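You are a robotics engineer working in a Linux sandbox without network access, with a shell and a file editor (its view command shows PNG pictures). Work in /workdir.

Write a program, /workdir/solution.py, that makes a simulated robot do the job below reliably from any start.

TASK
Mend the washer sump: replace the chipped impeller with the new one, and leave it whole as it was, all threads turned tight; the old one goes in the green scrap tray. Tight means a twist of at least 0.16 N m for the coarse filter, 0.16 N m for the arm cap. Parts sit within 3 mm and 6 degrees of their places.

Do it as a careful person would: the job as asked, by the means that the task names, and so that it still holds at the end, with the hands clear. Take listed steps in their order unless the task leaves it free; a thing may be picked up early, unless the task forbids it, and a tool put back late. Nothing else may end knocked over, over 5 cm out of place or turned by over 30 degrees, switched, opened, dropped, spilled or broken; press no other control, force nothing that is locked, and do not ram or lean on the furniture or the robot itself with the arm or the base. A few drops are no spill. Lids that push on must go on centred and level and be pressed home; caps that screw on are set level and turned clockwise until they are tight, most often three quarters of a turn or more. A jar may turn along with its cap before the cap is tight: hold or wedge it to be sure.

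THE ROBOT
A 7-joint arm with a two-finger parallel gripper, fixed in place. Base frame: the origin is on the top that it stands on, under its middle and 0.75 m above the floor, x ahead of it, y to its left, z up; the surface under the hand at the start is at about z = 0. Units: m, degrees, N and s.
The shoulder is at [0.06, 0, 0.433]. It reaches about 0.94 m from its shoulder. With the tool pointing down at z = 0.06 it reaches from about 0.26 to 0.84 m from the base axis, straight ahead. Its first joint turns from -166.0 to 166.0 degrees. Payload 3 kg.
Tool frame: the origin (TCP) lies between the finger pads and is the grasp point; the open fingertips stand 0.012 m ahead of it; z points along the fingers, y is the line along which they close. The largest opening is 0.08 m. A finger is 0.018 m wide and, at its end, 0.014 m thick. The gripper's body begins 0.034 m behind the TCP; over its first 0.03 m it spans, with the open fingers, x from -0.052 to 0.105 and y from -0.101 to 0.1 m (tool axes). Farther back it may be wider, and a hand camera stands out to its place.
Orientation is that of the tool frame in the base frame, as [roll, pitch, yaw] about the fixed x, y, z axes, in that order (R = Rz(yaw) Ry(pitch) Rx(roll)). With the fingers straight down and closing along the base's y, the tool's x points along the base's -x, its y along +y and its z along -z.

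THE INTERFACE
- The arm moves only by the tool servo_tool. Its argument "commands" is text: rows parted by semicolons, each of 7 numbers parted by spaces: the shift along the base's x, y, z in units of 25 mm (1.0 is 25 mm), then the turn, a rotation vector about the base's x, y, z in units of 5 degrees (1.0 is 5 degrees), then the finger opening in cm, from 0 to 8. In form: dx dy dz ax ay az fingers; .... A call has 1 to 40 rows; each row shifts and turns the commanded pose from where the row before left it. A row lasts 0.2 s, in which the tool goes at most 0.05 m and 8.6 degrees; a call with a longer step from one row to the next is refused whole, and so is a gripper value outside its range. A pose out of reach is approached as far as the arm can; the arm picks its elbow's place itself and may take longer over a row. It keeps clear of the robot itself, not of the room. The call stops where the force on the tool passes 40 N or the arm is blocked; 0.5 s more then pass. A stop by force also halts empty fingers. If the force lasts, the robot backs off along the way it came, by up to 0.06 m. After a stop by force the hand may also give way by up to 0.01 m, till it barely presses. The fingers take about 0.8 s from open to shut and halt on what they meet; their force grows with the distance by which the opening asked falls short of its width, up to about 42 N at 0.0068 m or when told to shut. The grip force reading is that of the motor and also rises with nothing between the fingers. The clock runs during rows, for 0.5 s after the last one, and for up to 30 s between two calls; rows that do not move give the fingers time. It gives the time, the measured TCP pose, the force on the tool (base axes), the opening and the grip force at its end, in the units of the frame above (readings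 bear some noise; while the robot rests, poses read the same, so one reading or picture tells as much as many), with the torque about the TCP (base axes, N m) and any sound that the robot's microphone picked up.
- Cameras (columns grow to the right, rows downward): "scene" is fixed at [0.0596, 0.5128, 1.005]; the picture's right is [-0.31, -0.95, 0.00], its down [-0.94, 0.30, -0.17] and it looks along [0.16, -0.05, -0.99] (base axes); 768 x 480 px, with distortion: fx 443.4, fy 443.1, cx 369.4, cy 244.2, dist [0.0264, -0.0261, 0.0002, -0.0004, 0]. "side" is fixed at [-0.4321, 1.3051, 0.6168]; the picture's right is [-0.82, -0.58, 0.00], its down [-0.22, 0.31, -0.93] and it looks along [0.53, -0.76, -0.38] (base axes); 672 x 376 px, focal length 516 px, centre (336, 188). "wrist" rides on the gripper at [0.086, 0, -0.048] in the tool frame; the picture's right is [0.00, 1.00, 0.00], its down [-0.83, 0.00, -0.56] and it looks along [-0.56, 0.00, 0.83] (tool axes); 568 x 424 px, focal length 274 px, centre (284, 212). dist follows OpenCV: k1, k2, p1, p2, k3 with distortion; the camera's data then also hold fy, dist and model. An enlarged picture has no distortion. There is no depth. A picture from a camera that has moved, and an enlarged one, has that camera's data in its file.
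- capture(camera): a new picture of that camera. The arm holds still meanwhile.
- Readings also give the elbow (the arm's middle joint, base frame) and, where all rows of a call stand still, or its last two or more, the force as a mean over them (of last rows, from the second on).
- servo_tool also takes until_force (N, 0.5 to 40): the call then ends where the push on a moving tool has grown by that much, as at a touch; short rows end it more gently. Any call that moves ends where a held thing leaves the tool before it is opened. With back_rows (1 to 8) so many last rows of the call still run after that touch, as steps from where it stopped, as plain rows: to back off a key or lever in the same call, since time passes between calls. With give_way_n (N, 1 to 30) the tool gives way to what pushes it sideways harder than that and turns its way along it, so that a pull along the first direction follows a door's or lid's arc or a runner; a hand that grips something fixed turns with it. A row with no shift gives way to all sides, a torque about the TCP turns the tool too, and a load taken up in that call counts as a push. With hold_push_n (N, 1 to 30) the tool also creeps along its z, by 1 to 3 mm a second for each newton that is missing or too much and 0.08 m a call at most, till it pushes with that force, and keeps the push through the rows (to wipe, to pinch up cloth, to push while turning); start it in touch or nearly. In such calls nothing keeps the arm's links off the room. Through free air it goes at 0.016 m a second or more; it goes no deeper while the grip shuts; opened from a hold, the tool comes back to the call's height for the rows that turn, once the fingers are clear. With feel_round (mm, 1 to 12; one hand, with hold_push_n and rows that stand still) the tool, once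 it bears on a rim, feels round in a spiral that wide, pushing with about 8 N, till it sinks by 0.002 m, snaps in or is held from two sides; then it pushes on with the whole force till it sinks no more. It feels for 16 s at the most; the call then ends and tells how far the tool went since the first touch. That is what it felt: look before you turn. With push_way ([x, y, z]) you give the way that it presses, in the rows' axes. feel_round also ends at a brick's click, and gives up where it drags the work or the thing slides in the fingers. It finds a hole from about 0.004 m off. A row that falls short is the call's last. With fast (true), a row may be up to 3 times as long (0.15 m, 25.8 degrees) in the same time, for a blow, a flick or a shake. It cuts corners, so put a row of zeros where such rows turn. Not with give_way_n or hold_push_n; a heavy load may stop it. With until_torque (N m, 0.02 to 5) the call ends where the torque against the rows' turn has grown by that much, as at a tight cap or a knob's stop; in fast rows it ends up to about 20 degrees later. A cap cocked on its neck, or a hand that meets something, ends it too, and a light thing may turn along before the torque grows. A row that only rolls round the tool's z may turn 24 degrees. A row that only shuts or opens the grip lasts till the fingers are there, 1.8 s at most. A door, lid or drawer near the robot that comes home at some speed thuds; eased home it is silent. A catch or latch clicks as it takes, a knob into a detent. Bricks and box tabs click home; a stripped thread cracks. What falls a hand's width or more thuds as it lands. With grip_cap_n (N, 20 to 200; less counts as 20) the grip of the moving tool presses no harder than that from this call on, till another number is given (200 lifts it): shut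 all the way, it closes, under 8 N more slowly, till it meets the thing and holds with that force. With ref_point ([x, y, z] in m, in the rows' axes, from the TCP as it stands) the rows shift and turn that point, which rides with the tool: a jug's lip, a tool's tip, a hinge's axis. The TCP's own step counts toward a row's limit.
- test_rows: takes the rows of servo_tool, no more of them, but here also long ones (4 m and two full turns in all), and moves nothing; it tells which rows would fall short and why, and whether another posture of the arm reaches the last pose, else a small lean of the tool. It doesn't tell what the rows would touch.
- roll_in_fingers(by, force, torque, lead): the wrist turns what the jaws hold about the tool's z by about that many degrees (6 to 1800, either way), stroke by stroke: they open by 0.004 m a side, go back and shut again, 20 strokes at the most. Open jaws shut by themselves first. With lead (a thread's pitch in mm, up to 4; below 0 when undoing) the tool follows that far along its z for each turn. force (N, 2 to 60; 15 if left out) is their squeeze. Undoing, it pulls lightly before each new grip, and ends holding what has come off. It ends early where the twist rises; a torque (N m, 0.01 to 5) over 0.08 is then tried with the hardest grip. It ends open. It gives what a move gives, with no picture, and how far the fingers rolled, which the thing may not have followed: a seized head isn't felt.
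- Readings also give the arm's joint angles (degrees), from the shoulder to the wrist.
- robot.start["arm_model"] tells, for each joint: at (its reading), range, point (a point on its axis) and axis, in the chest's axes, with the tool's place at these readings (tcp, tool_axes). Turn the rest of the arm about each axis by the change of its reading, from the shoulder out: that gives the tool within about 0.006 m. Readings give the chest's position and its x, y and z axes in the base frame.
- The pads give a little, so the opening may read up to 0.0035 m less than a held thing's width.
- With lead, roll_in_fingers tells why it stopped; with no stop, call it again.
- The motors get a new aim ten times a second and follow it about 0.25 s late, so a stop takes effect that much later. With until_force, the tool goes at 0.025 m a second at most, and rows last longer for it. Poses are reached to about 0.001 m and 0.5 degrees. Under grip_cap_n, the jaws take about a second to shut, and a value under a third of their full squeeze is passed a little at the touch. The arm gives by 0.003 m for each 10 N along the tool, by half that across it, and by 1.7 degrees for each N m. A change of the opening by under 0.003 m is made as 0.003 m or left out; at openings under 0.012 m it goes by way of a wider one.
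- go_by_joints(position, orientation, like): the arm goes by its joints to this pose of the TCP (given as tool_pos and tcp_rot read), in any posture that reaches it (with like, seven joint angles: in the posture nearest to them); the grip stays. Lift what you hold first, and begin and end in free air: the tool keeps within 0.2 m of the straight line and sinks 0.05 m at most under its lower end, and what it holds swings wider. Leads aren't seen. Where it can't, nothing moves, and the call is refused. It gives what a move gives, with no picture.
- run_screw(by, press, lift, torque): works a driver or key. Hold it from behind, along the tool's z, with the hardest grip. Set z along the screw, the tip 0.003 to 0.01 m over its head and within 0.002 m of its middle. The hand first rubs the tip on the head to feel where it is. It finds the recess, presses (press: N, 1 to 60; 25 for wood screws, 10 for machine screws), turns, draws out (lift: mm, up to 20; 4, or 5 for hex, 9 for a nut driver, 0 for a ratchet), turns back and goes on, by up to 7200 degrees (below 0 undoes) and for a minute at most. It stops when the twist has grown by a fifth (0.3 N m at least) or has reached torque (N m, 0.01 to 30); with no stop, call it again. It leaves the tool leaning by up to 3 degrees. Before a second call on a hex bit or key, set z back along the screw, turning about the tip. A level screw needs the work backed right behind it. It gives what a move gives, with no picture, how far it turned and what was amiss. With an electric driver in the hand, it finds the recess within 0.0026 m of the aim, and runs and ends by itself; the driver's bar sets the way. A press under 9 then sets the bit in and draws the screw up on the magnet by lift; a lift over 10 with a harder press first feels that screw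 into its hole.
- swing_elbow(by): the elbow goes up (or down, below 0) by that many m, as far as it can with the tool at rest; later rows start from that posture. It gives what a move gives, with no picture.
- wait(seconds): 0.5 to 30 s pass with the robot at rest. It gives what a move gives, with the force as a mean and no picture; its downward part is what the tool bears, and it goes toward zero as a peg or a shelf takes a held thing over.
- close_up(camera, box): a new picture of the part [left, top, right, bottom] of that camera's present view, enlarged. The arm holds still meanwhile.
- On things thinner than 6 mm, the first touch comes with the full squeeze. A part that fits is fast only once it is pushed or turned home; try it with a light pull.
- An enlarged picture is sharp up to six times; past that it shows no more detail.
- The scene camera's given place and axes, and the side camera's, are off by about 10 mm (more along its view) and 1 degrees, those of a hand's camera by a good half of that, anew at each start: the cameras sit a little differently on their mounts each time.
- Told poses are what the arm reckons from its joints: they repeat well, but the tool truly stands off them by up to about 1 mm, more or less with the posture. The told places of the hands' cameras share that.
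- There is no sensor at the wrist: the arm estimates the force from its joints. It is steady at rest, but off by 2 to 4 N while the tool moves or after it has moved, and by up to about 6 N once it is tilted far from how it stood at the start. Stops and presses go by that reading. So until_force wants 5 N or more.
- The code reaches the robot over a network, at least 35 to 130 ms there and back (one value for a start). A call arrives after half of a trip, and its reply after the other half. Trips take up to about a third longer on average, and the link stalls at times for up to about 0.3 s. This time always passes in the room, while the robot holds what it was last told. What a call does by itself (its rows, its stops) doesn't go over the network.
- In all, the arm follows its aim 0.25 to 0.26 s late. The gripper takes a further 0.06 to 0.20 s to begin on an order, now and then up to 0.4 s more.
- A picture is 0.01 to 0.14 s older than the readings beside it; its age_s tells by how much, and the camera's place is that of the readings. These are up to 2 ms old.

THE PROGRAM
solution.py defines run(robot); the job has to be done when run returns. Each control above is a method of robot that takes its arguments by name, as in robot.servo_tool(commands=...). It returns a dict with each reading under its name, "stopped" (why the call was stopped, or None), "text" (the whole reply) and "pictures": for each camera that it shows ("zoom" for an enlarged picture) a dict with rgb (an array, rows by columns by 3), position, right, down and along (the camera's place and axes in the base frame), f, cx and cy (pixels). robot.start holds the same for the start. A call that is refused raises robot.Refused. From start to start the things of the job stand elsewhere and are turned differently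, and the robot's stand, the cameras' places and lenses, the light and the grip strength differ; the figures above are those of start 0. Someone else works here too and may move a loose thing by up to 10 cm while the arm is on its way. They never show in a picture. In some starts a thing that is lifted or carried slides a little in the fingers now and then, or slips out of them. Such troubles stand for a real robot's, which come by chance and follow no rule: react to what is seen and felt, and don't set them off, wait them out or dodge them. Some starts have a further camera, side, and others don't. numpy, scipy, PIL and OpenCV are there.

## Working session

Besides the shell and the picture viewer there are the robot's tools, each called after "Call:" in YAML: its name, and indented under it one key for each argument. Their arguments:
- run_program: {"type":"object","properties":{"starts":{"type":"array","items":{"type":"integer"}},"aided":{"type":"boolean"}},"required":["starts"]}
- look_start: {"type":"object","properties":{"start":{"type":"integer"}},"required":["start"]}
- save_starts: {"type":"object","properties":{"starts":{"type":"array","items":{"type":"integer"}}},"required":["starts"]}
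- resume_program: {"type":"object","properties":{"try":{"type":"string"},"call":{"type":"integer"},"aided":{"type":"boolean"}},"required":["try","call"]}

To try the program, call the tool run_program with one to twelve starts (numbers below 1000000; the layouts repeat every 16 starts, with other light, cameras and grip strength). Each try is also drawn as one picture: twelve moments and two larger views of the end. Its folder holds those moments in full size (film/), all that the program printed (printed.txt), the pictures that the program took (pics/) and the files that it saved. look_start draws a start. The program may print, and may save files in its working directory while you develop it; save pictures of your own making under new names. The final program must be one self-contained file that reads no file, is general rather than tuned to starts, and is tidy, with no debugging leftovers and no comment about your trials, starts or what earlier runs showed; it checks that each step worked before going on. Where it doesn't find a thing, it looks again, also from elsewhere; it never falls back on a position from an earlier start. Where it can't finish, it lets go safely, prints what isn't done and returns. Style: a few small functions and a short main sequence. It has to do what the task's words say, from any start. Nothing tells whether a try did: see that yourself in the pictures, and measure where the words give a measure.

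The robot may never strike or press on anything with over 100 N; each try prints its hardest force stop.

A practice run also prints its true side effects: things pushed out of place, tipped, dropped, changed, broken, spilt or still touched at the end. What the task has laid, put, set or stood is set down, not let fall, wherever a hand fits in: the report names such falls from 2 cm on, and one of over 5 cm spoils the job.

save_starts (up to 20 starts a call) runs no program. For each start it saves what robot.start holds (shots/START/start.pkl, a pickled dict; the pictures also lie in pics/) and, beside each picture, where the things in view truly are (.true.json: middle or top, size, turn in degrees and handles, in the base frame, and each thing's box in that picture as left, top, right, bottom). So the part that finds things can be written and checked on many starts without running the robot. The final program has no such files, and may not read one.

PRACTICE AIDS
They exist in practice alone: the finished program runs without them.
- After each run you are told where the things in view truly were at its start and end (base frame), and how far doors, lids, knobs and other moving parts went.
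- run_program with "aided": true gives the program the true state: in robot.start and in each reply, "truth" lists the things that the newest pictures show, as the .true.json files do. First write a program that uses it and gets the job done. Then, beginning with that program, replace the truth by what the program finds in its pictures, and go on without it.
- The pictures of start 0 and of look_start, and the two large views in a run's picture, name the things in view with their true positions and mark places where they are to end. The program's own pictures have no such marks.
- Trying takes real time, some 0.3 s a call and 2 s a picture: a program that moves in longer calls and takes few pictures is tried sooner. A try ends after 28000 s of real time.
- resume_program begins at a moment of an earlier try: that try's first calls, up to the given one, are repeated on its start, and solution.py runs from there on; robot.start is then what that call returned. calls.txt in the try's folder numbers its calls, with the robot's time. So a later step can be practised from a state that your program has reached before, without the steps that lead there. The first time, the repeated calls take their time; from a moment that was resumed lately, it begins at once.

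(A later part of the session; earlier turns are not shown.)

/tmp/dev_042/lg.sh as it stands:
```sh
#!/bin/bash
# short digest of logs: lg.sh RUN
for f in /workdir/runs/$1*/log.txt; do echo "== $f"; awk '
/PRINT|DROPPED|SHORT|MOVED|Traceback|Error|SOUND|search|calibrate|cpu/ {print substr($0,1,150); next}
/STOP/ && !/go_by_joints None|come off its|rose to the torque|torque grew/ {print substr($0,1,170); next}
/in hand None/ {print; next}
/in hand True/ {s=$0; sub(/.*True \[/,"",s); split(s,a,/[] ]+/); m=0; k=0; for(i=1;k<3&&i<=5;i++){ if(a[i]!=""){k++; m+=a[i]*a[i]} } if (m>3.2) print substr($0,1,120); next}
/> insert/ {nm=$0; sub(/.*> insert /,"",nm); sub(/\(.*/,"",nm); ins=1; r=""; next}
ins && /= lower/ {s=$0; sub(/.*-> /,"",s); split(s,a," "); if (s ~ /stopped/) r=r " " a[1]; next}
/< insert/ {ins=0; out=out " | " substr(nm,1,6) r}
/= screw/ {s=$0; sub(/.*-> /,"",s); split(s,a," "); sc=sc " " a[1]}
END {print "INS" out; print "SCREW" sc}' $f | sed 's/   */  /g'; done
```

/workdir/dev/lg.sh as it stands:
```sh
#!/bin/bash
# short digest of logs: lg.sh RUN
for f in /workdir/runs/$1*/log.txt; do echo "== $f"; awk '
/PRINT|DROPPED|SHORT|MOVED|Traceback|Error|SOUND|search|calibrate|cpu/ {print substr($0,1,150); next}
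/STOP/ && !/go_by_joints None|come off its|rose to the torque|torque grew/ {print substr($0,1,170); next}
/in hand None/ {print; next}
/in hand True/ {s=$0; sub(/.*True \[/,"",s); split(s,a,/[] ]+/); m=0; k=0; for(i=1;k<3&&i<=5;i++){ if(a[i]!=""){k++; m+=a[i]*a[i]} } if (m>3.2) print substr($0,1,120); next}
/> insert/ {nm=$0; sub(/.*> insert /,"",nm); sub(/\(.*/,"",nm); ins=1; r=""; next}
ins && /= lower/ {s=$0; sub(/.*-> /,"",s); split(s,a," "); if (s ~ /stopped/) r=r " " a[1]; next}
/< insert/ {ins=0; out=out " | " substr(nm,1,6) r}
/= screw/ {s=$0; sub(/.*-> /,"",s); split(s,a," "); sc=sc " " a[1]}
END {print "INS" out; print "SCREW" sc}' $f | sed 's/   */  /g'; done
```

```bash
cd /workdir/dev && ./lg.sh 049_start320; awk '$1>880 && $1<1380' /workdir/runs/049_start320/log.txt | grep -v "= fit" | cut -c1-190 | head -120
```

```text
== /workdir/runs/049_start320/log.txt
  16.8 c19  = calibrate  -> [(335.3 -315.0 5.4 y-269.8 t0.6) (-8.9 -1.5 69.5 y0.3 t0.1) 0.17]  
  19.8 c22  = search scrap trayNone -> (-255.5 -39.6 15.2 y-109.4 t1.2) [7.3s]  
  32.5 c28  = search new impellerNone -> (-222.8 -197.4 11.4 y83.5 t26.9) [14.1s]  
  49.5 c31  = search new impeller(-222.8 -197.4 11.4 y83.5 t26.9) -> (-223.1 -197.1 10.2 y83.8 t28.4) [12.9s]  
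 206.4 c62  DROPPED arm cap tool [ 76.  -1. 156.]
 210.3 c63  PRINT Trying again: the arm cap slipped out of the fingers
 227.8 c75  = search arm cap(75.4 -0.5 181.4 y-208.9 t0.0) -> (74.9 -2.2 124.9 y0.3 t6.8) [7.1s]  
 237.1 c78  = search arm cap(74.9 -2.2 124.9 y0.3 t6.8) -> (76.0 -1.2 123.6 y-269.7 t9.2) [7.6s]  
 262.4 c89  MOVED (belief) new impeller (-223.1 -197.1 10.2 y83.8 t28.4) (-274.9 -197.3 10.2 y70.8 t28.4)
 269.0 c96  = search new impeller(-274.9 -197.3 10.2 y70.8 t28.4) -> (-223.0 -197.0 9.3 y-40.8 t27.7) [14.0s]  
 285.3 c99  = search new impeller(-222.9 -196.9 9.2 y-40.8 t27.7) -> (-223.1 -197.2 9.9 y-41.0 t28.4) [13.2s]  
 351.7 c131  MOVED (belief) new impeller (-223.1 -197.1 9.9 y-41.0 t28.4) (-311.7 -209.5 9.9 y-64.1 t28.4)
 358.4 c138  = search new impeller(-311.7 -209.5 9.9 y-64.1 t28.4) -> (-223.5 -196.8 9.4 y-40.9 t28.4) [13.7s]  
 374.5 c141  = search new impeller(-223.4 -196.7 9.2 y-40.9 t28.4) -> (-222.8 -197.3 9.9 y83.8 t28.3) [13.2s]  
 489.0 c181  MOVED (belief) bearing ring (-269.9 -269.8 0.2 y-0.1 t0.0) (-255.9 -309.3 0.2 y-25.4 t0.0)
 524.3 c197  MOVED (belief) new impeller (-222.8 -197.3 9.9 y83.8 t28.3) (-262.9 -198.7 9.9 y69.9 t28.3)
 547.2 c212  DROPPED pump cover tool [-70.  -1.  97.]
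 551.4 c213  PRINT Trying again: the pump cover slipped out of the fingers
 562.1 c224  = search pump cover(-69.8 -1.1 99.1 y0.2 t0.1) -> (-70.5 -2.0 29.9 y89.9 t0.7) [10.9s]  
 631.4 c272  MOVED (belief) new impeller (-262.9 -198.7 9.9 y69.9 t28.3) (-330.8 -206.4 9.9 y66.6 t28.3)
 634.1 c275  = search new impeller(-330.8 -206.4 9.9 y66.6 t28.3) -> (-222.5 -196.8 8.5 y-40.9 t27.5) [13.0s]  
 649.2 c278  MOVED coarse filter [-190. -271.  35.] [-203. -298.  35.] yaw -1 last seen 634.1
 649.2 c278  = search new impeller(-222.4 -196.8 8.4 y-40.9 t27.5) -> (-222.9 -197.3 9.8 y-96.6 t27.9) [12.9s]  
 709.3 c313  MOVED (belief) pump cover (-49.6 -149.2 12.6 y0.1 t0.0) (19.3 -134.6 12.6 y7.8 t0.0)
 712.2 c316  = search pump cover(19.3 -134.6 12.6 y7.8 t0.0) -> (-49.9 -148.7 12.2 y90.0 t0.4) [7.0s]  
 731.0 c326  DROPPED pump cover tool [ -50. -149.  93.]
 735.3 c327  PRINT Trying again: the pump cover slipped out of the fingers
 743.6 c335  = search pump cover(-50.4 -149.7 96.1 y89.9 t0.3) -> (-49.8 -149.9 12.6 y89.9 t1.2) [8.1s]  
 783.7 c358  MOVED (belief) flat sieve (309.6 91.1 11.2 y-269.4 t0.0) (340.3 139.4 11.2 y60.4 t0.0)
 834.9 c391  DROPPED fine filter tool [ -89. -270.  74.]
 838.9 c392  PRINT Trying again: the fine filter slipped out of the fingers
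 848.6 c400  = search fine filter(-89.0 -270.0 53.8 y-0.6 t0.4) -> (-89.1 -271.0 0.7 y89.9 t0.2) [8.8s]  
 887.0 c423  = search coarse filter(-190.2 -270.9 0.2 y-0.1 t0.0) -> (-200.0 -297.7 -0.3 y90.0 t3.4) [8.4s]  
 906.0 c433  DROPPED coarse filter tool [-204. -297.  110.]
 910.2 c434  PRINT Trying again: the coarse filter slipped out of the fingers
 920.5 c442  = search coarse filter(-203.9 -296.9 78.0 y-269.8 t0.1) -> (-443.2 25.9 42.6 y81.4 t119.4) [8.4s]  
 920.5 c443  SHORT row 16, 17, 18, 19 (row 16: the arm is stretched; short by 0.01 m and 0.0 degrees; no clear posture reaches the last pose from 
 935.5 c447  = search coarse filter(-203.9 -296.9 78.0 y-269.8 t0.1) -> None [8.1s]  
 948.0 c450  = search coarse filter(-203.9 -296.9 78.0 y-269.8 t0.1) -> (-11.8 -58.4 32.1 y-0.1 t0.8) [8.8s]  
 959.8 c453  = search coarse filter(-11.8 -58.4 32.1 y-0.1 t0.8) -> (10.6 11.3 69.3 y-97.7 t70.7) [9.0s]  
 971.3 c456  = search coarse filter(10.7 10.7 69.0 y-97.7 t70.2) -> (14.2 -53.2 92.9 y89.6 t45.7) [9.0s]  
 984.2 c460  = search coarse filter(14.1 -51.0 90.7 y89.6 t45.7) -> (423.2 17.3 10.0 y-244.5 t77.9) [8.9s]  
 997.4 c463  = search coarse filter(-203.9 -296.9 78.0 y-269.8 t0.1) -> (-459.5 66.3 41.9 y83.8 t119.7) [8.7s]  
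 997.4 c464  SHORT row 16, 17, 18, 19, 20, 21 (row 16: the arm is stretched; short by 0.006 m and 0.0 degrees; no clear posture reaches the last p
1016.7 c468  = search coarse filter(-203.9 -296.9 78.0 y-269.8 t0.1) -> (156.8 -232.2 104.9 y-270.0 t86.3) [8.7s]  
1016.7 c469  SHORT row 26, 27, 28, 29, 30, 31, 32, 33, 34, 35, 36, 37, 38 (row 26: the arm would meet the robot's body; short by 0.003 m and 4.0 d
1036.0 c473  = search coarse filter(-203.9 -296.9 78.0 y-269.8 t0.1) -> (-109.6 -21.0 61.7 y-89.5 t97.6) [9.1s]  
1047.9 c476  = search coarse filter(-109.6 -21.0 61.7 y-89.5 t97.6) -> (-95.6 -43.6 130.5 y-90.5 t115.5) [9.3s]  
1060.5 c480  = search coarse filter(-95.6 -43.6 130.6 y-90.5 t115.5) -> (-488.2 176.1 8.7 y-46.8 t71.0) [9.1s]  
1060.5 c481  SHORT row 12, 13, 14, 15 (row 12: the arm is stretched; short by 0.011 m and 1.0 degrees; no clear posture reaches the last pose from
1080.1 c486  = search coarse filter(-203.9 -296.9 78.0 y-269.8 t0.1) -> (-44.2 -355.3 -17.2 y-269.2 t4.0) [8.5s]  
1094.8 c489  = search coarse filter(-44.2 -355.3 -17.2 y-269.2 t4.0) -> None [8.4s]  
1106.9 c492  = search coarse filter(-203.9 -296.9 78.0 y-269.8 t0.1) -> (-29.0 25.9 95.3 y-0.8 t90.1) [9.3s]  
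1118.5 c495  = search coarse filter(-29.0 25.9 95.3 y-0.8 t90.1) -> (31.1 12.7 81.2 y-175.1 t82.1) [8.6s]  
1129.5 c498  = search coarse filter(29.7 15.9 76.0 y-175.2 t81.4) -> (9.8 18.9 110.5 y-46.4 t89.4) [8.6s]  
1143.2 c501  = search coarse filter(-203.9 -296.9 78.0 y-269.8 t0.1) -> (-296.8 -241.0 -23.4 y-81.8 t36.5) [7.8s]  
1154.3 c504  = search coarse filter(-296.8 -241.0 -23.4 y-81.8 t36.5) -> None [7.2s]  
1154.3 c505  = search coarse filter(-203.9 -296.9 78.0 y-269.8 t0.1) -> (200.2 -530.3 96.8 y-261.8 t35.5) [6.3s]  
1154.3 c506  SHORT row 17, 18, 19, 20, 21, 22, 23, 24, 25 (row 17: the arm would meet the robot's body; short by 0.004 m and 3.0 degrees; no clear
1171.5 c507  PRINT Trying again: the coarse filter was not found
1180.7 c514  = search coarse filter(-203.9 -296.9 78.0 y-269.8 t0.1) -> (-444.5 35.1 39.6 y82.0 t119.9) [7.4s]  
1180.7 c515  SHORT row 16, 17, 18, 19 (row 16: the arm is stretched; short by 0.02 m and 0.0 degrees; no clear posture reaches the last pose from 
1194.8 c519  = search coarse filter(-203.9 -296.9 78.0 y-269.8 t0.1) -> (-245.5 -258.4 45.6 y-126.7 t148.7) [7.1s]  
1206.4 c522  = search coarse filter(-245.5 -258.4 45.6 y-126.7 t148.7) -> (-237.5 -324.2 8.3 y-176.9 t79.5) [7.4s]  
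1215.7 c525  = search coarse filter(-237.5 -324.2 8.3 y-176.9 t79.5) -> (-220.5 -331.6 21.2 y-176.4 t84.0) [7.5s]  
1224.7 c528  = search coarse filter(-220.5 -331.6 21.2 y-176.4 t84.0) -> (-219.5 -332.8 22.6 y-177.2 t85.1) [7.7s]  
1258.1 c537  in hand True [ 2.1 -0.5  2.4] [-0.  0. -0.]
1280.2 c555  = search bearing ring(-255.9 -309.3 0.2 y-25.4 t0.0) -> (-272.3 -264.5 0.6 y-270.0 t0.8) [6.6s]  
1291.9 c561  = search coarse filter(-193.4 -263.8 4.5 y-60.0 t15.3) -> (-195.2 -264.9 -1.9 y-59.7 t0.4) [8.2s]  
1319.8 c578  STOP servo_tool stopped in row 5: the held thing left the tool; the commanded pose is now the measured one [83.4, 29.3, -4.0, 136.2, 9.5, 14.4, 70.5]
1319.8 c578  PRINT Trying again: the coarse filter slipped out of the fingers
1328.7 c586  = search coarse filter(-134.5 -158.9 37.6 y-59.9 t0.6) -> (-172.3 -224.6 21.2 y-93.2 t84.4) [8.9s]  
1340.0 c589  = search coarse filter(-172.3 -224.6 21.2 y-93.2 t84.4) -> (-172.4 -224.5 20.3 y-92.9 t84.7) [8.4s]  
1363.0 c595  SHORT row 25, 26, 27, 28, 29 (row 25: the arm would meet the robot's body; short by 0.001 m and 7.0 degrees; another posture of the a
1367.3 c596  PRINT Trying again: the robot refused: it found no way there; nothing moved
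1367.3 c597  SHORT row 25, 26, 27, 28, 29 (row 25: the arm would meet the robot's body; short by 0.011 m and 7.0 degrees; another posture of the a
1402.4 c609  = search coarse filter(-172.1 -224.3 19.7 y-92.9 t84.9) -> (-168.8 -223.6 18.8 y-92.3 t84.7) [9.5s]  
1414.5 c612  = search coarse filter(-168.8 -223.6 18.8 y-92.3 t84.7) -> (-168.1 -224.1 18.6 y-93.0 t83.6) [9.7s]  
1439.3 c618  SHORT row 24, 25, 26, 27, 28 (row 24: the arm would meet the robot's body; short by 0.001 m and 8.0 degrees; another posture of the a
1443.7 c619  PRINT Trying again: the robot refused: it found no way there; nothing moved
1443.7 c620  SHORT row 23, 24, 25, 26, 27 (row 23: the arm would meet the robot's body; short by 0.004 m and 2.0 degrees; another posture of the a
1491.8 c644  = search coarse filter(-167.9 -224.1 18.9 y-92.9 t83.9) -> (-170.6 -223.8 19.1 y-91.9 t85.0) [8.8s]  
1503.2 c647  = search coarse filter(-170.6 -223.8 19.1 y-91.9 t85.0) -> (-170.4 -224.2 19.9 y-92.3 t84.4) [7.9s]  
1517.1 c653  = search coarse filter(-170.5 -224.2 19.9 y-92.3 t84.5) -> (-170.1 -224.3 19.3 y-92.5 t84.3) [8.3s]  
1540.2 c659  SHORT row 25, 26, 27, 28, 29 (row 25: the arm would meet the robot's body; short by 0.001 m and 7.0 degrees; another posture of the a
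1544.6 c660  PRINT Trying again: the robot refused: it found no way there; nothing moved
1544.6 c661  SHORT row 25, 26, 27, 28, 29 (row 25: the arm would meet the robot's body; short by 0.011 m and 7.0 degrees; another posture of the a
1579.6 c673  = search coarse filter(-171.3 -224.6 18.4 y-92.3 t84.3) -> (-171.4 -223.9 19.4 y-92.0 t84.9) [9.8s]  
1592.0 c676  = search coarse filter(-171.4 -223.9 19.4 y-92.0 t84.9) -> (-171.1 -224.3 20.2 y-92.2 t84.7) [9.7s]  
1617.0 c682  SHORT row 25, 26, 27, 28, 29 (row 25: the arm would meet the robot's body; short by 0.001 m and 7.0 degrees; another posture of the a
1621.4 c683  PRINT Trying again: the robot refused: it found no way there; nothing moved
1621.4 c684  SHORT row 25, 26, 27, 28, 29 (row 25: the arm would meet the robot's body; short by 0.01 m and 6.0 degrees; another posture of the ar
1660.4 c698  = search coarse filter(-171.7 -223.6 20.0 y-92.1 t84.6) -> (-171.9 -223.1 19.4 y-91.8 t84.9) [9.4s]  
1672.6 c701  = search coarse filter(-171.9 -223.1 19.4 y-91.8 t84.9) -> (-171.7 -223.5 20.2 y-92.1 t84.7) [8.2s]  
1695.8 c707  SHORT row 25, 26, 27, 28, 29 (row 25: the arm would meet the robot's body; short by 0.001 m and 7.0 degrees; another posture of the a
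1700.2 c708  PRINT Trying again: the robot refused: it found no way there; nothing moved
1700.2 c709  SHORT row 25, 26, 27, 28, 29 (row 25: the arm would meet the robot's body; short by 0.011 m and 7.0 degrees; another posture of the a
1735.0 c721  = search coarse filter(-172.0 -222.5 20.0 y-92.2 t84.8) -> (-171.9 -222.1 19.1 y-91.7 t84.9) [9.7s]  
1747.4 c724  = search coarse filter(-171.9 -222.1 19.1 y-91.7 t84.9) -> (-171.5 -222.6 19.7 y-92.1 t84.4) [8.5s]  
1771.3 c730  SHORT row 25, 26, 27, 28, 29 (row 25: the arm would meet the robot's body; short by 0.001 m and 7.0 degrees; another posture of the a
1775.7 c731  PRINT Trying again: the robot refused: it found no way there; nothing moved
1775.7 c732  SHORT row 25, 26, 27, 28, 29 (row 25: the arm would meet the robot's body; short by 0.01 m and 6.0 degrees; another posture of the ar
1803.8 c740  PRINT Not done: fit the coarse filter; fit the bearing ring; fit the spray arm; fit the arm cap; see that the chipped impeller is still i
1803.8 c740  cpu 554.915221315
INS | new im 0.08 | pump c 0.19 | flat s -0.40 | fine f 0.74
SCREW -1200.00 -450.00
 880.1 c416    < insert -> None   
 880.1 c416    > is_seated fine filter(4.6 -37.0 24.7 y-269.7 t0.3)
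 883.2 c420      PIC 72 wrist (1.5 -21.9 199.7 y89.8 t179.7) [46.4, 6.6, 8.4, 152.7, -3.3, 20.5, 58.1]
 883.2 c420         truth fine filter [  4.9 -37.5  51.5] yaw -0 tilt 0
 883.2 c420      = sieve_view  -> n1056 (1.7 -1.5 68.0 y-0.2 t0.1)   
 883.2 c420    < is_seated -> True   
 883.2 c420  < put_on -> True [10.3s]  
 883.2 c420  > put_on coarse filter(-190.2 -270.9 0.2 y-0.1 t0.0)
 883.2 c420    > locate coarse filter(-190.2 -270.9 0.2 y-0.1 t0.0)
 887.0 c423      PIC 73 wrist (-190.3 -270.6 126.9 y90.0 t179.8) [80.0, 31.2, 9.5, 127.5, -13.0, 22.3, 100.3]
 887.0 c423      = search coarse filter(-190.2 -270.9 0.2 y-0.1 t0.0) -> (-200.0 -297.7 -0.3 y90.0 t3.4) [8.4s]  
 897.9 c426      PIC 74 wrist (-203.8 -297.5 126.4 y-240.2 t179.7) [76.4, 33.6, 15.4, 124.2, -20.0, 24.6, 77.9]
 897.9 c426    < locate -> True [8.9s]  
 897.9 c426    > take coarse filter(-203.6 -297.7 -0.5 y90.0 t0.0)
 897.9 c426      = choose_hold coarse filter(-203.6 -297.7 -0.5 y90.0 t0.0) -> [(346.7 -320.8 70.5 y90.0 t180.0) 52]   
 903.3 c429      = lower (-203.6 -297.7 71.5 y90.0 t180.0) 12 -> 0.13   
 906.0 c431      = pull 10 -> [10.30 3.80]   z 83.3
 906.0 c431    < take -> None   
 906.0 c431    > insert coarse filter(-204.2 -297.6 9.8 y-269.8 t0.0)
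 906.0 c433      DROPPED coarse filter tool [-204. -297.  110.]
 910.2 c434  PRINT Trying again: the coarse filter slipped out of the fingers
 910.2 c434  > let_go 
 912.8 c436  < let_go -> None   
 916.3 c439  PIC 75 wrist (1.6 -21.8 200.7 y89.8 t179.9) [55.0, 6.3, 0.3, 152.7, -0.3, 20.8, 55.8]
 916.3 c439     truth bearing ring [-272.3 -265.3   11.5] yaw -3 tilt 0
 916.3 c439     truth coarse filter [-255.4 -333.3   22.5] yaw -95 tilt 84
 916.3 c439  = sieve_view  -> n1051 (1.8 -1.4 68.1 y-0.2 t0.1)   
 916.3 c439  > put_on coarse filter(-203.9 -296.9 78.0 y-269.8 t0.1)
 916.3 c439    > locate coarse filter(-203.9 -296.9 78.0 y-269.8 t0.1)
 920.5 c442      PIC 76 wrist (-203.7 -390.0 238.8 y-269.8 t179.6) [89.1, 19.7, 14.1, 123.7, -7.6, 37.8, 108.2]
 920.5 c442      = search coarse filter(-203.9 -296.9 78.0 y-269.8 t0.1) -> (-443.2 25.9 42.6 y81.4 t119.4) [8.4s]  
 920.5 c443      SHORT row 16, 17, 18, 19 (row 16: the arm is stretched; short by 0.01 m and 0.0 degrees; no clear posture reaches the last pose from here)
 935.5 c447      PIC 77 wrist (-124.1 -250.4 237.5 y-150.0 t179.7) [69.3, 7.3, 18.9, 143.0, -4.2, 30.5, -28.3]
 935.5 c447      = search coarse filter(-203.9 -296.9 78.0 y-269.8 t0.1) -> None [8.1s]  
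 948.0 c450      PIC 78 wrist (-170.1 -195.3 259.9 y89.8 t179.8) [80.0, 10.6, 2.8, 133.0, -0.8, 36.6, 83.5]
 948.0 c450      = search coarse filter(-203.9 -296.9 78.0 y-269.8 t0.1) -> (-11.8 -58.4 32.1 y-0.1 t0.8) [8.8s]  
 959.8 c453      PIC 79 wrist (-11.9 -59.0 158.1 y89.9 t179.9) [63.5, 13.5, -2.4, 152.9, 2.3, 13.7, 59.2]
 959.8 c453      = search coarse filter(-11.8 -58.4 32.1 y-0.1 t0.8) -> (10.6 11.3 69.3 y-97.7 t70.7) [9.0s]  
 971.3 c456      PIC 80 wrist (5.9 -22.5 171.6 y-239.5 t179.7) [51.9, 11.3, 2.8, 152.8, -1.4, 15.6, 25.5]
 971.3 c456      = search coarse filter(10.7 10.7 69.0 y-97.7 t70.2) -> (14.2 -53.2 92.9 y89.6 t45.7) [9.0s]  
 984.2 c460      PIC 81 wrist (13.8 -25.4 205.9 y60.1 t179.9) [58.3, 3.9, -3.4, 154.9, 0.4, 21.2, 84.4]
 984.2 c460      = search coarse filter(14.1 -51.0 90.7 y89.6 t45.7) -> (423.2 17.3 10.0 y-244.5 t77.9) [8.9s]  
 997.4 c463      PIC 82 wrist (-199.6 -405.4 260.4 y89.6 t179.5) [90.4, 17.3, 14.6, 123.5, -6.6, 40.4, 109.8]
 997.4 c463      = search coarse filter(-203.9 -296.9 78.0 y-269.8 t0.1) -> (-459.5 66.3 41.9 y83.8 t119.7) [8.7s]  
 997.4 c464      SHORT row 16, 17, 18, 19, 20, 21 (row 16: the arm is stretched; short by 0.006 m and 0.0 degrees; no clear posture reaches the last pose from here)
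1016.7 c468      PIC 83 wrist (-55.8 -200.2 259.8 y0.4 t179.9) [81.4, -5.6, 0.1, 154.8, 0.1, 30.8, -189.0]
1016.7 c468      = search coarse filter(-203.9 -296.9 78.0 y-269.8 t0.1) -> (156.8 -232.2 104.9 y-270.0 t86.3) [8.7s]  
1016.7 c469      SHORT row 26, 27, 28, 29, 30, 31, 32, 33, 34, 35, 36, 37, 38 (row 26: the arm would meet the robot's body; short by 0.003 m and 4.0 degrees; another posture of the arm reach
1036.0 c473      PIC 84 wrist (-300.3 -55.4 260.0 y89.9 t179.7) [84.0, 34.3, -13.6, 96.2, 10.3, 50.7, 66.3]
1036.0 c473      = search coarse filter(-203.9 -296.9 78.0 y-269.8 t0.1) -> (-109.6 -21.0 61.7 y-89.5 t97.6) [9.1s]  
1047.9 c476      PIC 85 wrist (-108.9 -57.6 146.9 y90.0 t179.9) [79.1, 24.4, -11.1, 136.2, 13.2, 20.2, 56.5]
1047.9 c476      = search coarse filter(-109.6 -21.0 61.7 y-89.5 t97.6) -> (-95.6 -43.6 130.5 y-90.5 t115.5) [9.3s]  
1060.5 c480      PIC 86 wrist (-96.7 -76.5 205.2 y-240.1 t179.8) [76.4, 12.9, -8.3, 141.2, 4.0, 26.2, 34.8]
1060.5 c480      = search coarse filter(-95.6 -43.6 130.6 y-90.5 t115.5) -> (-488.2 176.1 8.7 y-46.8 t71.0) [9.1s]  
1060.5 c481      SHORT row 12, 13, 14, 15 (row 12: the arm is stretched; short by 0.011 m and 1.0 degrees; no clear posture reaches the last pose from here)
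1080.1 c485      STOP go_by_joints None [15.4, -9.8, -0.6, 159.9, -0.1, 29.9, -165.6]
1080.1 c485      = jump (250.6 105.4 258.9 y-89.7 t179.9) -> None   
1080.1 c486      PIC 87 wrist (250.3 105.7 258.5 y-89.6 t179.9) [15.4, -9.8, -0.6, 159.9, -0.1, 29.9, -165.6]
1080.1 c486      = search coarse filter(-203.9 -296.9 78.0 y-269.8 t0.1) -> (-44.2 -355.3 -17.2 y-269.2 t4.0) [8.5s]  
1094.8 c489      PIC 88 wrist (-45.2 -353.1 108.6 y-269.7 t179.8) [103.8, 22.8, -0.1, 152.1, 2.3, 5.1, 101.1]
1094.8 c489      = search coarse filter(-44.2 -355.3 -17.2 y-269.2 t4.0) -> None [8.4s]  
1106.9 c492      PIC 89 wrist (0.6 -75.3 259.9 y-269.9 t179.4) [76.4, -8.2, -15.3, 157.6, -4.9, 30.0, 65.4]
1106.9 c492      = search coarse filter(-203.9 -296.9 78.0 y-269.8 t0.1) -> (-29.0 25.9 95.3 y-0.8 t90.1) [9.3s]  
1118.5 c495      PIC 90 wrist (6.8 24.9 185.2 y89.6 t179.8) [72.2, 12.8, -20.0, 147.6, 12.7, 21.0, 41.1]
1118.5 c495      = search coarse filter(-29.0 25.9 95.3 y-0.8 t90.1) -> (31.1 12.7 81.2 y-175.1 t82.1) [8.6s]  
1129.5 c498      PIC 91 wrist (-6.2 12.9 171.5 y-240.0 t179.7) [66.7, 15.0, -12.7, 146.7, 9.9, 19.2, 15.0]
1129.5 c498      = search coarse filter(29.7 15.9 76.0 y-175.2 t81.4) -> (9.8 18.9 110.5 y-46.4 t89.4) [8.6s]  
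1143.2 c501      PIC 92 wrist (-419.6 -355.5 259.8 y-269.9 t179.9) [102.8, 53.2, -9.4, 62.5, 8.3, 64.8, 93.5]
1143.2 c501      = search coarse filter(-203.9 -296.9 78.0 y-269.8 t0.1) -> (-296.8 -241.0 -23.4 y-81.8 t36.5) [7.8s]  
1154.3 c504      PIC 93 wrist (-288.8 -261.3 98.8 y-269.9 t179.7) [99.3, 45.8, -9.2, 104.2, 12.1, 31.0, 82.4]
1154.3 c504      = search coarse filter(-296.8 -241.0 -23.4 y-81.8 t36.5) -> None [7.2s]  
1154.3 c505      PIC 94 scene (-288.8 -261.3 98.8 y-269.9 t179.7) [99.3, 45.8, -9.2, 104.2, 12.1, 31.0, 82.4]
1154.3 c505      = search coarse filter(-203.9 -296.9 78.0 y-269.8 t0.1) -> (200.2 -530.3 96.8 y-261.8 t35.5) [6.3s]  
1154.3 c506      SHORT row 17, 18, 19, 20, 21, 22, 23, 24, 25 (row 17: the arm would meet the robot's body; short by 0.004 m and 3.0 degrees; no clear posture reaches the last pose from here
1171.5 c507  PRINT Trying again: the coarse filter was not found
1171.5 c507  > let_go 
1172.3 c508  < let_go -> None   
1176.5 c511  PIC 95 wrist (2.3 -22.0 200.2 y89.9 t179.9) [79.9, 7.0, -23.1, 152.5, 7.4, 21.3, 50.2]
1176.5 c511  = sieve_view  -> n1052 (1.7 -1.5 68.3 y-0.2 t0.1)   
1176.5 c511  > put_on coarse filter(-203.9 -296.9 78.0 y-269.8 t0.1)
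1176.5 c511    > locate coarse filter(-203.9 -296.9 78.0 y-269.8 t0.1)
1180.7 c514      PIC 96 wrist (-203.9 -389.7 238.5 y89.9 t179.9) [112.9, 19.4, -9.6, 123.9, 5.4, 37.2, 99.6]
1180.7 c514      = search coarse filter(-203.9 -296.9 78.0 y-269.8 t0.1) -> (-444.5 35.1 39.6 y82.0 t119.9) [7.4s]  
1180.7 c515      SHORT row 16, 17, 18, 19 (row 16: the arm is stretched; short by 0.02 m and 0.0 degrees; no clear posture reaches the last pose from here)
1194.8 c519      PIC 97 wrist (-124.1 -250.1 237.8 y-150.0 t179.8) [101.3, 6.9, -12.2, 143.1, 3.2, 30.3, -33.5]
1194.8 c519      = search coarse filter(-203.9 -296.9 78.0 y-269.8 t0.1) -> (-245.5 -258.4 45.6 y-126.7 t148.7) [7.1s]  
1206.4 c522      PIC 98 wrist (-263.1 -262.1 104.7 y90.0 t179.6) [114.1, 45.2, -23.3, 109.2, 31.4, 32.4, 69.9]
1206.4 c522      = search coarse filter(-245.5 -258.4 45.6 y-126.7 t148.7) -> (-237.5 -324.2 8.3 y-176.9 t79.5) [7.4s]  
1215.7 c525      PIC 99 wrist (-273.6 -326.7 104.9 y89.9 t179.6) [118.5, 46.3, -22.2, 106.5, 30.5, 32.8, 76.6]
1215.7 c525      = search coarse filter(-237.5 -324.2 8.3 y-176.9 t79.5) -> (-220.5 -331.6 21.2 y-176.4 t84.0) [7.5s]  
1224.7 c528      PIC 100 wrist (-256.1 -333.5 115.4 y89.9 t179.7) [120.7, 43.2, -23.0, 110.8, 29.8, 31.9, 77.7]
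1224.7 c528      = search coarse filter(-220.5 -331.6 21.2 y-176.4 t84.0) -> (-219.5 -332.8 22.6 y-177.2 t85.1) [7.7s]  
1224.7 c528    < locate -> True [37.8s]  
1224.7 c528    > take coarse filter(-219.5 -332.8 22.6 y-177.2 t85.1)
1224.7 c528      = choose_hold coarse filter(-219.5 -332.8 22.6 y-177.2 t85.1) -> [(346.6 -327.7 66.8 y-90.0 t120.0) 51.00]   
1245.9 c531      = lower (-286.8 -336.3 35.4 y2.8 t154.9) 12 -> 0.33   
1249.2 c533      = pull 10 -> [9.50 2.00]   z 46.8
1249.2 c533    < take -> None   
1249.2 c533    > park coarse filter(-218.9 -333.2 32.8 y-177.2 t85.3)
1258.1 c537      PIC 101 wrist (-188.9 -271.1 85.5 y-240.0 t134.9) [71.4, 49.0, 10.6, 102.1, 28.5, 63.7, 29.5]
1258.1 c537         truth coarse filter [-188.3 -274.4   50.5] yaw -22 tilt 14
1258.1 c537      in hand True [ 2.1 -0.5  2.4] [-0.  0. -0.]
1260.8 c538      = lower (-189.2 -271.4 71.1 y-240.0 t135.0) 7 -> 1.38  stopped in row 10: the force on the tool changed b 
1262.0 c539      = set_down coarse filter(-218.9 -333.2 32.8 y-177.2 t85.3) (-189.2 -271.4 70.9 y-240.0 t135.0) -> True   
1262.0 c539    < park -> None   
1262.0 c539  < put_on -> False [38.6s]  
1266.5 c543  PIC 102 wrist (0.8 -21.8 199.7 y-269.9 t179.6) [69.7, 6.8, -13.4, 152.4, 5.5, 21.1, 51.1]
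1266.5 c543     truth coarse filter [-195.3 -266.4   34.5] yaw -21 tilt 0
1266.5 c543  = sieve_view  -> n1056 (1.7 -1.4 68.3 y-0.2 t0.1)   
1266.5 c543  > locate scrap tray(-258.1 -34.8 11.1 y-110.1 t0.0)
1269.7 c546    PIC 103 wrist (-257.9 -64.9 162.2 y-269.9 t179.8) [80.3, 37.7, -8.5, 106.9, 8.7, 36.2, 66.5]
1269.7 c546  < locate -> True   
1269.7 c546  > locate arm cap(-339.2 -270.0 3.3 y-269.8 t0.0)
1272.6 c549    PIC 104 wrist (-338.6 -270.6 102.2 y-269.9 t179.8) [97.0, 51.8, -6.9, 90.9, 8.8, 38.0, 85.7]
1272.6 c549  < locate -> True   
1272.6 c549  > locate spray arm(-202.2 -369.6 -0.2 y0.1 t0.0)
1276.3 c552    PIC 105 wrist (-178.0 -369.7 137.7 y-180.2 t179.6) [88.5, 29.6, 11.6, 128.6, -14.6, 22.6, 22.2]
1276.3 c552  < locate -> True   
1276.3 c552  > locate bearing ring(-255.9 -309.3 0.2 y-25.4 t0.0)
1280.2 c555    PIC 106 wrist (-255.9 -309.2 106.2 y-269.7 t179.6) [101.3, 40.9, -6.3, 112.2, 10.0, 27.3, 87.4]
```

View /workdir/runs/049_start320/film.png

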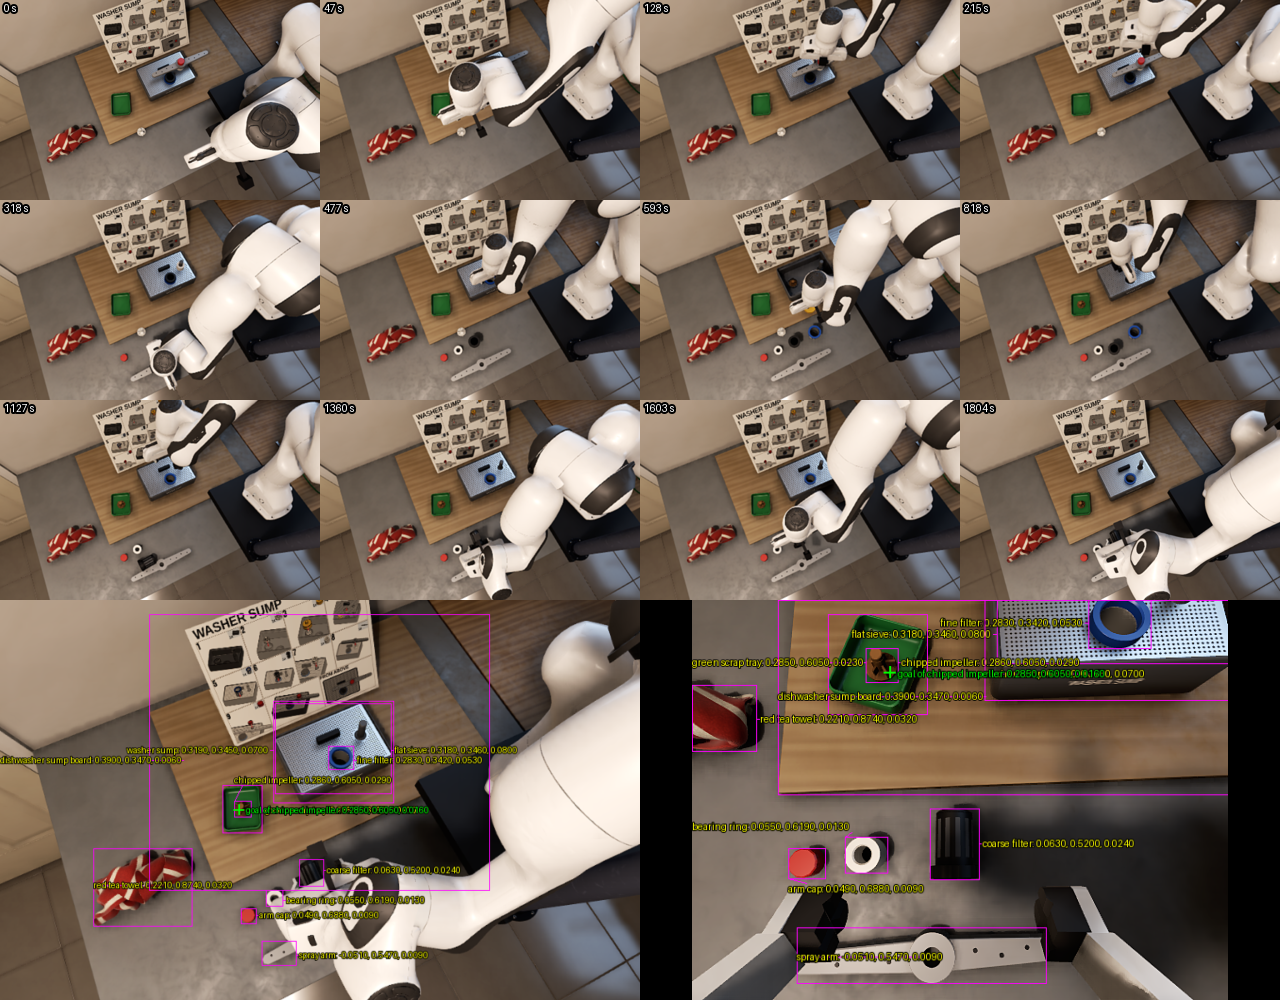

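```bash
cd /workdir/dev && awk '$1>1290' /workdir/runs/049_start320/log.txt | grep -E "choose_hold|SHORT|jump|STOP|PRINT|in hand|lower|pull|> take|> insert" | cut -c1-330
```

```text
1308.6 c570    > take coarse filter(-194.8 -265.6 -0.3 y-59.7 t0.0)
1308.6 c570      = choose_hold coarse filter(-194.8 -265.6 -0.3 y-59.7 t0.0) -> [(346.7 -320.8 70.5 y-120.0 t180.0) 52] [1.3s]  
1314.2 c573      = lower (-194.8 -265.6 71.7 y-269.7 t180.0) 12 -> 0.20   
1317.5 c575      = pull 10 -> [9.60 3.40]   z 82.9
1317.5 c575    > insert coarse filter(-195.4 -265.5 9.4 y-59.5 t0.3)
1319.8 c578      STOP servo_tool stopped in row 5: the held thing left the tool; the commanded pose is now the measured one [83.4, 29.3, -4.0, 136.2, 9.5, 14.4, 70.5]
1319.8 c578  PRINT Trying again: the coarse filter slipped out of the fingers
1340.0 c589    > take coarse filter(-172.4 -224.5 20.2 y-92.9 t84.7)
1340.0 c589      = choose_hold coarse filter(-172.4 -224.5 20.2 y-92.9 t84.7) -> [(346.7 -320.8 62.8 y90.0 t140.0) 51.00]   
1360.2 c592      = lower (-175.8 -288.4 26.2 y-92.9 t135.3) 12 -> -0.53   
1363.0 c594      = pull 10 -> [9.60 3.30]   z 36.6
1363.0 c595      SHORT row 25, 26, 27, 28, 29 (row 25: the arm would meet the robot's body; short by 0.001 m and 7.0 degrees; another posture of the arm reaches the last pose)
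1367.3 c596  PRINT Trying again: the robot refused: it found no way there; nothing moved
1367.3 c597      SHORT row 25, 26, 27, 28, 29 (row 25: the arm would meet the robot's body; short by 0.011 m and 7.0 degrees; another posture of the arm reaches the last pose)
1388.6 c601    = lower (-175.2 -288.3 -1.5 y-92.9 t135.1) 7 -> 26.90  stopped in row 12: the force on the tool changed b 
1414.5 c612    > take coarse filter(-168.2 -224.1 18.7 y-93.0 t83.8)
1414.5 c612      = choose_hold coarse filter(-168.2 -224.1 18.7 y-93.0 t83.8) -> [(346.7 -320.8 62.8 y90.0 t140.0) 51.00]   
1436.3 c615      = lower (-171.4 -288.0 25.7 y-93.0 t136.2) 12 -> 0.37   
1439.3 c617      = pull 10 -> [9.60 3.20]   z 37.1
1439.3 c618      SHORT row 24, 25, 26, 27, 28 (row 24: the arm would meet the robot's body; short by 0.001 m and 8.0 degrees; another posture of the arm reaches the last pose)
1443.7 c619  PRINT Trying again: the robot refused: it found no way there; nothing moved
1443.7 c620      SHORT row 23, 24, 25, 26, 27 (row 23: the arm would meet the robot's body; short by 0.004 m and 2.0 degrees; another posture of the arm reaches the last pose)
1464.8 c624    = lower (-171.0 -287.9 -1.5 y-92.8 t136.1) 7 -> 27.20  stopped in row 11: the force on the tool changed b 
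1517.1 c653    > take coarse filter(-170.0 -224.2 18.9 y-92.5 t84.1)
1517.1 c653      = choose_hold coarse filter(-170.0 -224.2 18.9 y-92.5 t84.1) -> [(346.7 -320.8 62.8 y90.0 t140.0) 51.00]   
1537.5 c656      = lower (-172.7 -288.1 25.6 y-92.5 t135.9) 12 -> 0.08   
1540.2 c658      = pull 10 -> [9.70 2.10]   z 36.2
1540.2 c659      SHORT row 25, 26, 27, 28, 29 (row 25: the arm would meet the robot's body; short by 0.001 m and 7.0 degrees; another posture of the arm reaches the last pose)
1544.6 c660  PRINT Trying again: the robot refused: it found no way there; nothing moved
1544.6 c661      SHORT row 25, 26, 27, 28, 29 (row 25: the arm would meet the robot's body; short by 0.011 m and 7.0 degrees; another posture of the arm reaches the last pose)
1565.8 c665    = lower (-173.5 -288.5 -1.5 y-92.3 t135.7) 7 -> 26.20  stopped in row 12: the force on the tool changed b 
1592.0 c676    > take coarse filter(-171.1 -224.3 20.2 y-92.2 t84.8)
1592.0 c676      = choose_hold coarse filter(-171.1 -224.3 20.2 y-92.2 t84.8) -> [(346.7 -320.8 62.8 y90.0 t140.0) 51.00]   
1613.9 c679      = lower (-173.6 -288.3 26.1 y-92.2 t135.2) 12 -> 0.37   
1617.0 c681      = pull 10 -> [9.40 3.70]   z 37.3
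1617.0 c682      SHORT row 25, 26, 27, 28, 29 (row 25: the arm would meet the robot's body; short by 0.001 m and 7.0 degrees; another posture of the arm reaches the last pose)
1621.4 c683  PRINT Trying again: the robot refused: it found no way there; nothing moved
1621.4 c684      SHORT row 25, 26, 27, 28, 29 (row 25: the arm would meet the robot's body; short by 0.01 m and 6.0 degrees; another posture of the arm reaches the last pose)
1642.4 c688    = lower (-173.4 -288.2 -1.5 y-92.1 t135.5) 7 -> 27.50  stopped in row 11: the force on the tool changed b 
1648.4 c691    STOP go_by_joints None [119.6, 24.5, -15.4, 123.0, -44.2, 57.4, -40.6]
1648.4 c691    = jump (-173.0 -287.6 217.7 y-92.1 t135.5) -> None   
1656.5 c694  STOP go_by_joints None [55.8, 6.4, -0.4, 152.7, 0.6, 21.0, 54.8]
1656.5 c694  = jump (2.6 -21.8 199.7 y89.9 t179.9) -> None   
1672.6 c701    > take coarse filter(-171.7 -223.6 20.3 y-92.1 t84.7)
1672.6 c701      = choose_hold coarse filter(-171.7 -223.6 20.3 y-92.1 t84.7) -> [(346.7 -320.8 62.8 y90.0 t140.0) 51.00]   
1693.0 c704      = lower (-173.9 -287.5 26.2 y-92.1 t135.3) 12 -> -0.25   
1695.8 c706      = pull 10 -> [9.50 0.90]   z 36.8
1695.8 c707      SHORT row 25, 26, 27, 28, 29 (row 25: the arm would meet the robot's body; short by 0.001 m and 7.0 degrees; another posture of the arm reaches the last pose)
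1700.2 c708  PRINT Trying again: the robot refused: it found no way there; nothing moved
1700.2 c709      SHORT row 25, 26, 27, 28, 29 (row 25: the arm would meet the robot's body; short by 0.011 m and 7.0 degrees; another posture of the arm reaches the last pose)
1721.3 c713    = lower (-174.0 -286.7 -1.5 y-92.2 t135.2) 7 -> 27.30  stopped in row 11: the force on the tool changed b 
1747.4 c724    > take coarse filter(-171.5 -222.6 19.7 y-92.1 t84.4)
1747.4 c724      = choose_hold coarse filter(-171.5 -222.6 19.7 y-92.1 t84.4) -> [(346.7 -320.8 62.8 y90.0 t140.0) 51.00] [1.0s]  
1768.2 c727      = lower (-173.7 -286.6 26.0 y-92.1 t135.6) 12 -> 0.51   
1771.3 c729      = pull 10 -> [10.00 3.30]   z 38.1
1771.3 c730      SHORT row 25, 26, 27, 28, 29 (row 25: the arm would meet the robot's body; short by 0.001 m and 7.0 degrees; another posture of the arm reaches the last pose)
1775.7 c731  PRINT Trying again: the robot refused: it found no way there; nothing moved
1775.7 c732      SHORT row 25, 26, 27, 28, 29 (row 25: the arm would meet the robot's body; short by 0.01 m and 6.0 degrees; another posture of the arm reaches the last pose)
1797.0 c736    = lower (-173.6 -286.0 -1.5 y-92.1 t135.5) 7 -> 27.90  stopped in row 11: the force on the tool changed b 
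1803.0 c739    STOP go_by_joints None [119.4, 24.2, -15.5, 123.5, -44.7, 56.5, -39.8]
1803.0 c739    = jump (-173.4 -286.0 217.6 y-92.1 t135.9) -> None   
1803.8 c740  PRINT Not done: fit the coarse filter; fit the bearing ring; fit the spray arm; fit the arm cap; see that the chipped impeller is still in the tray
```

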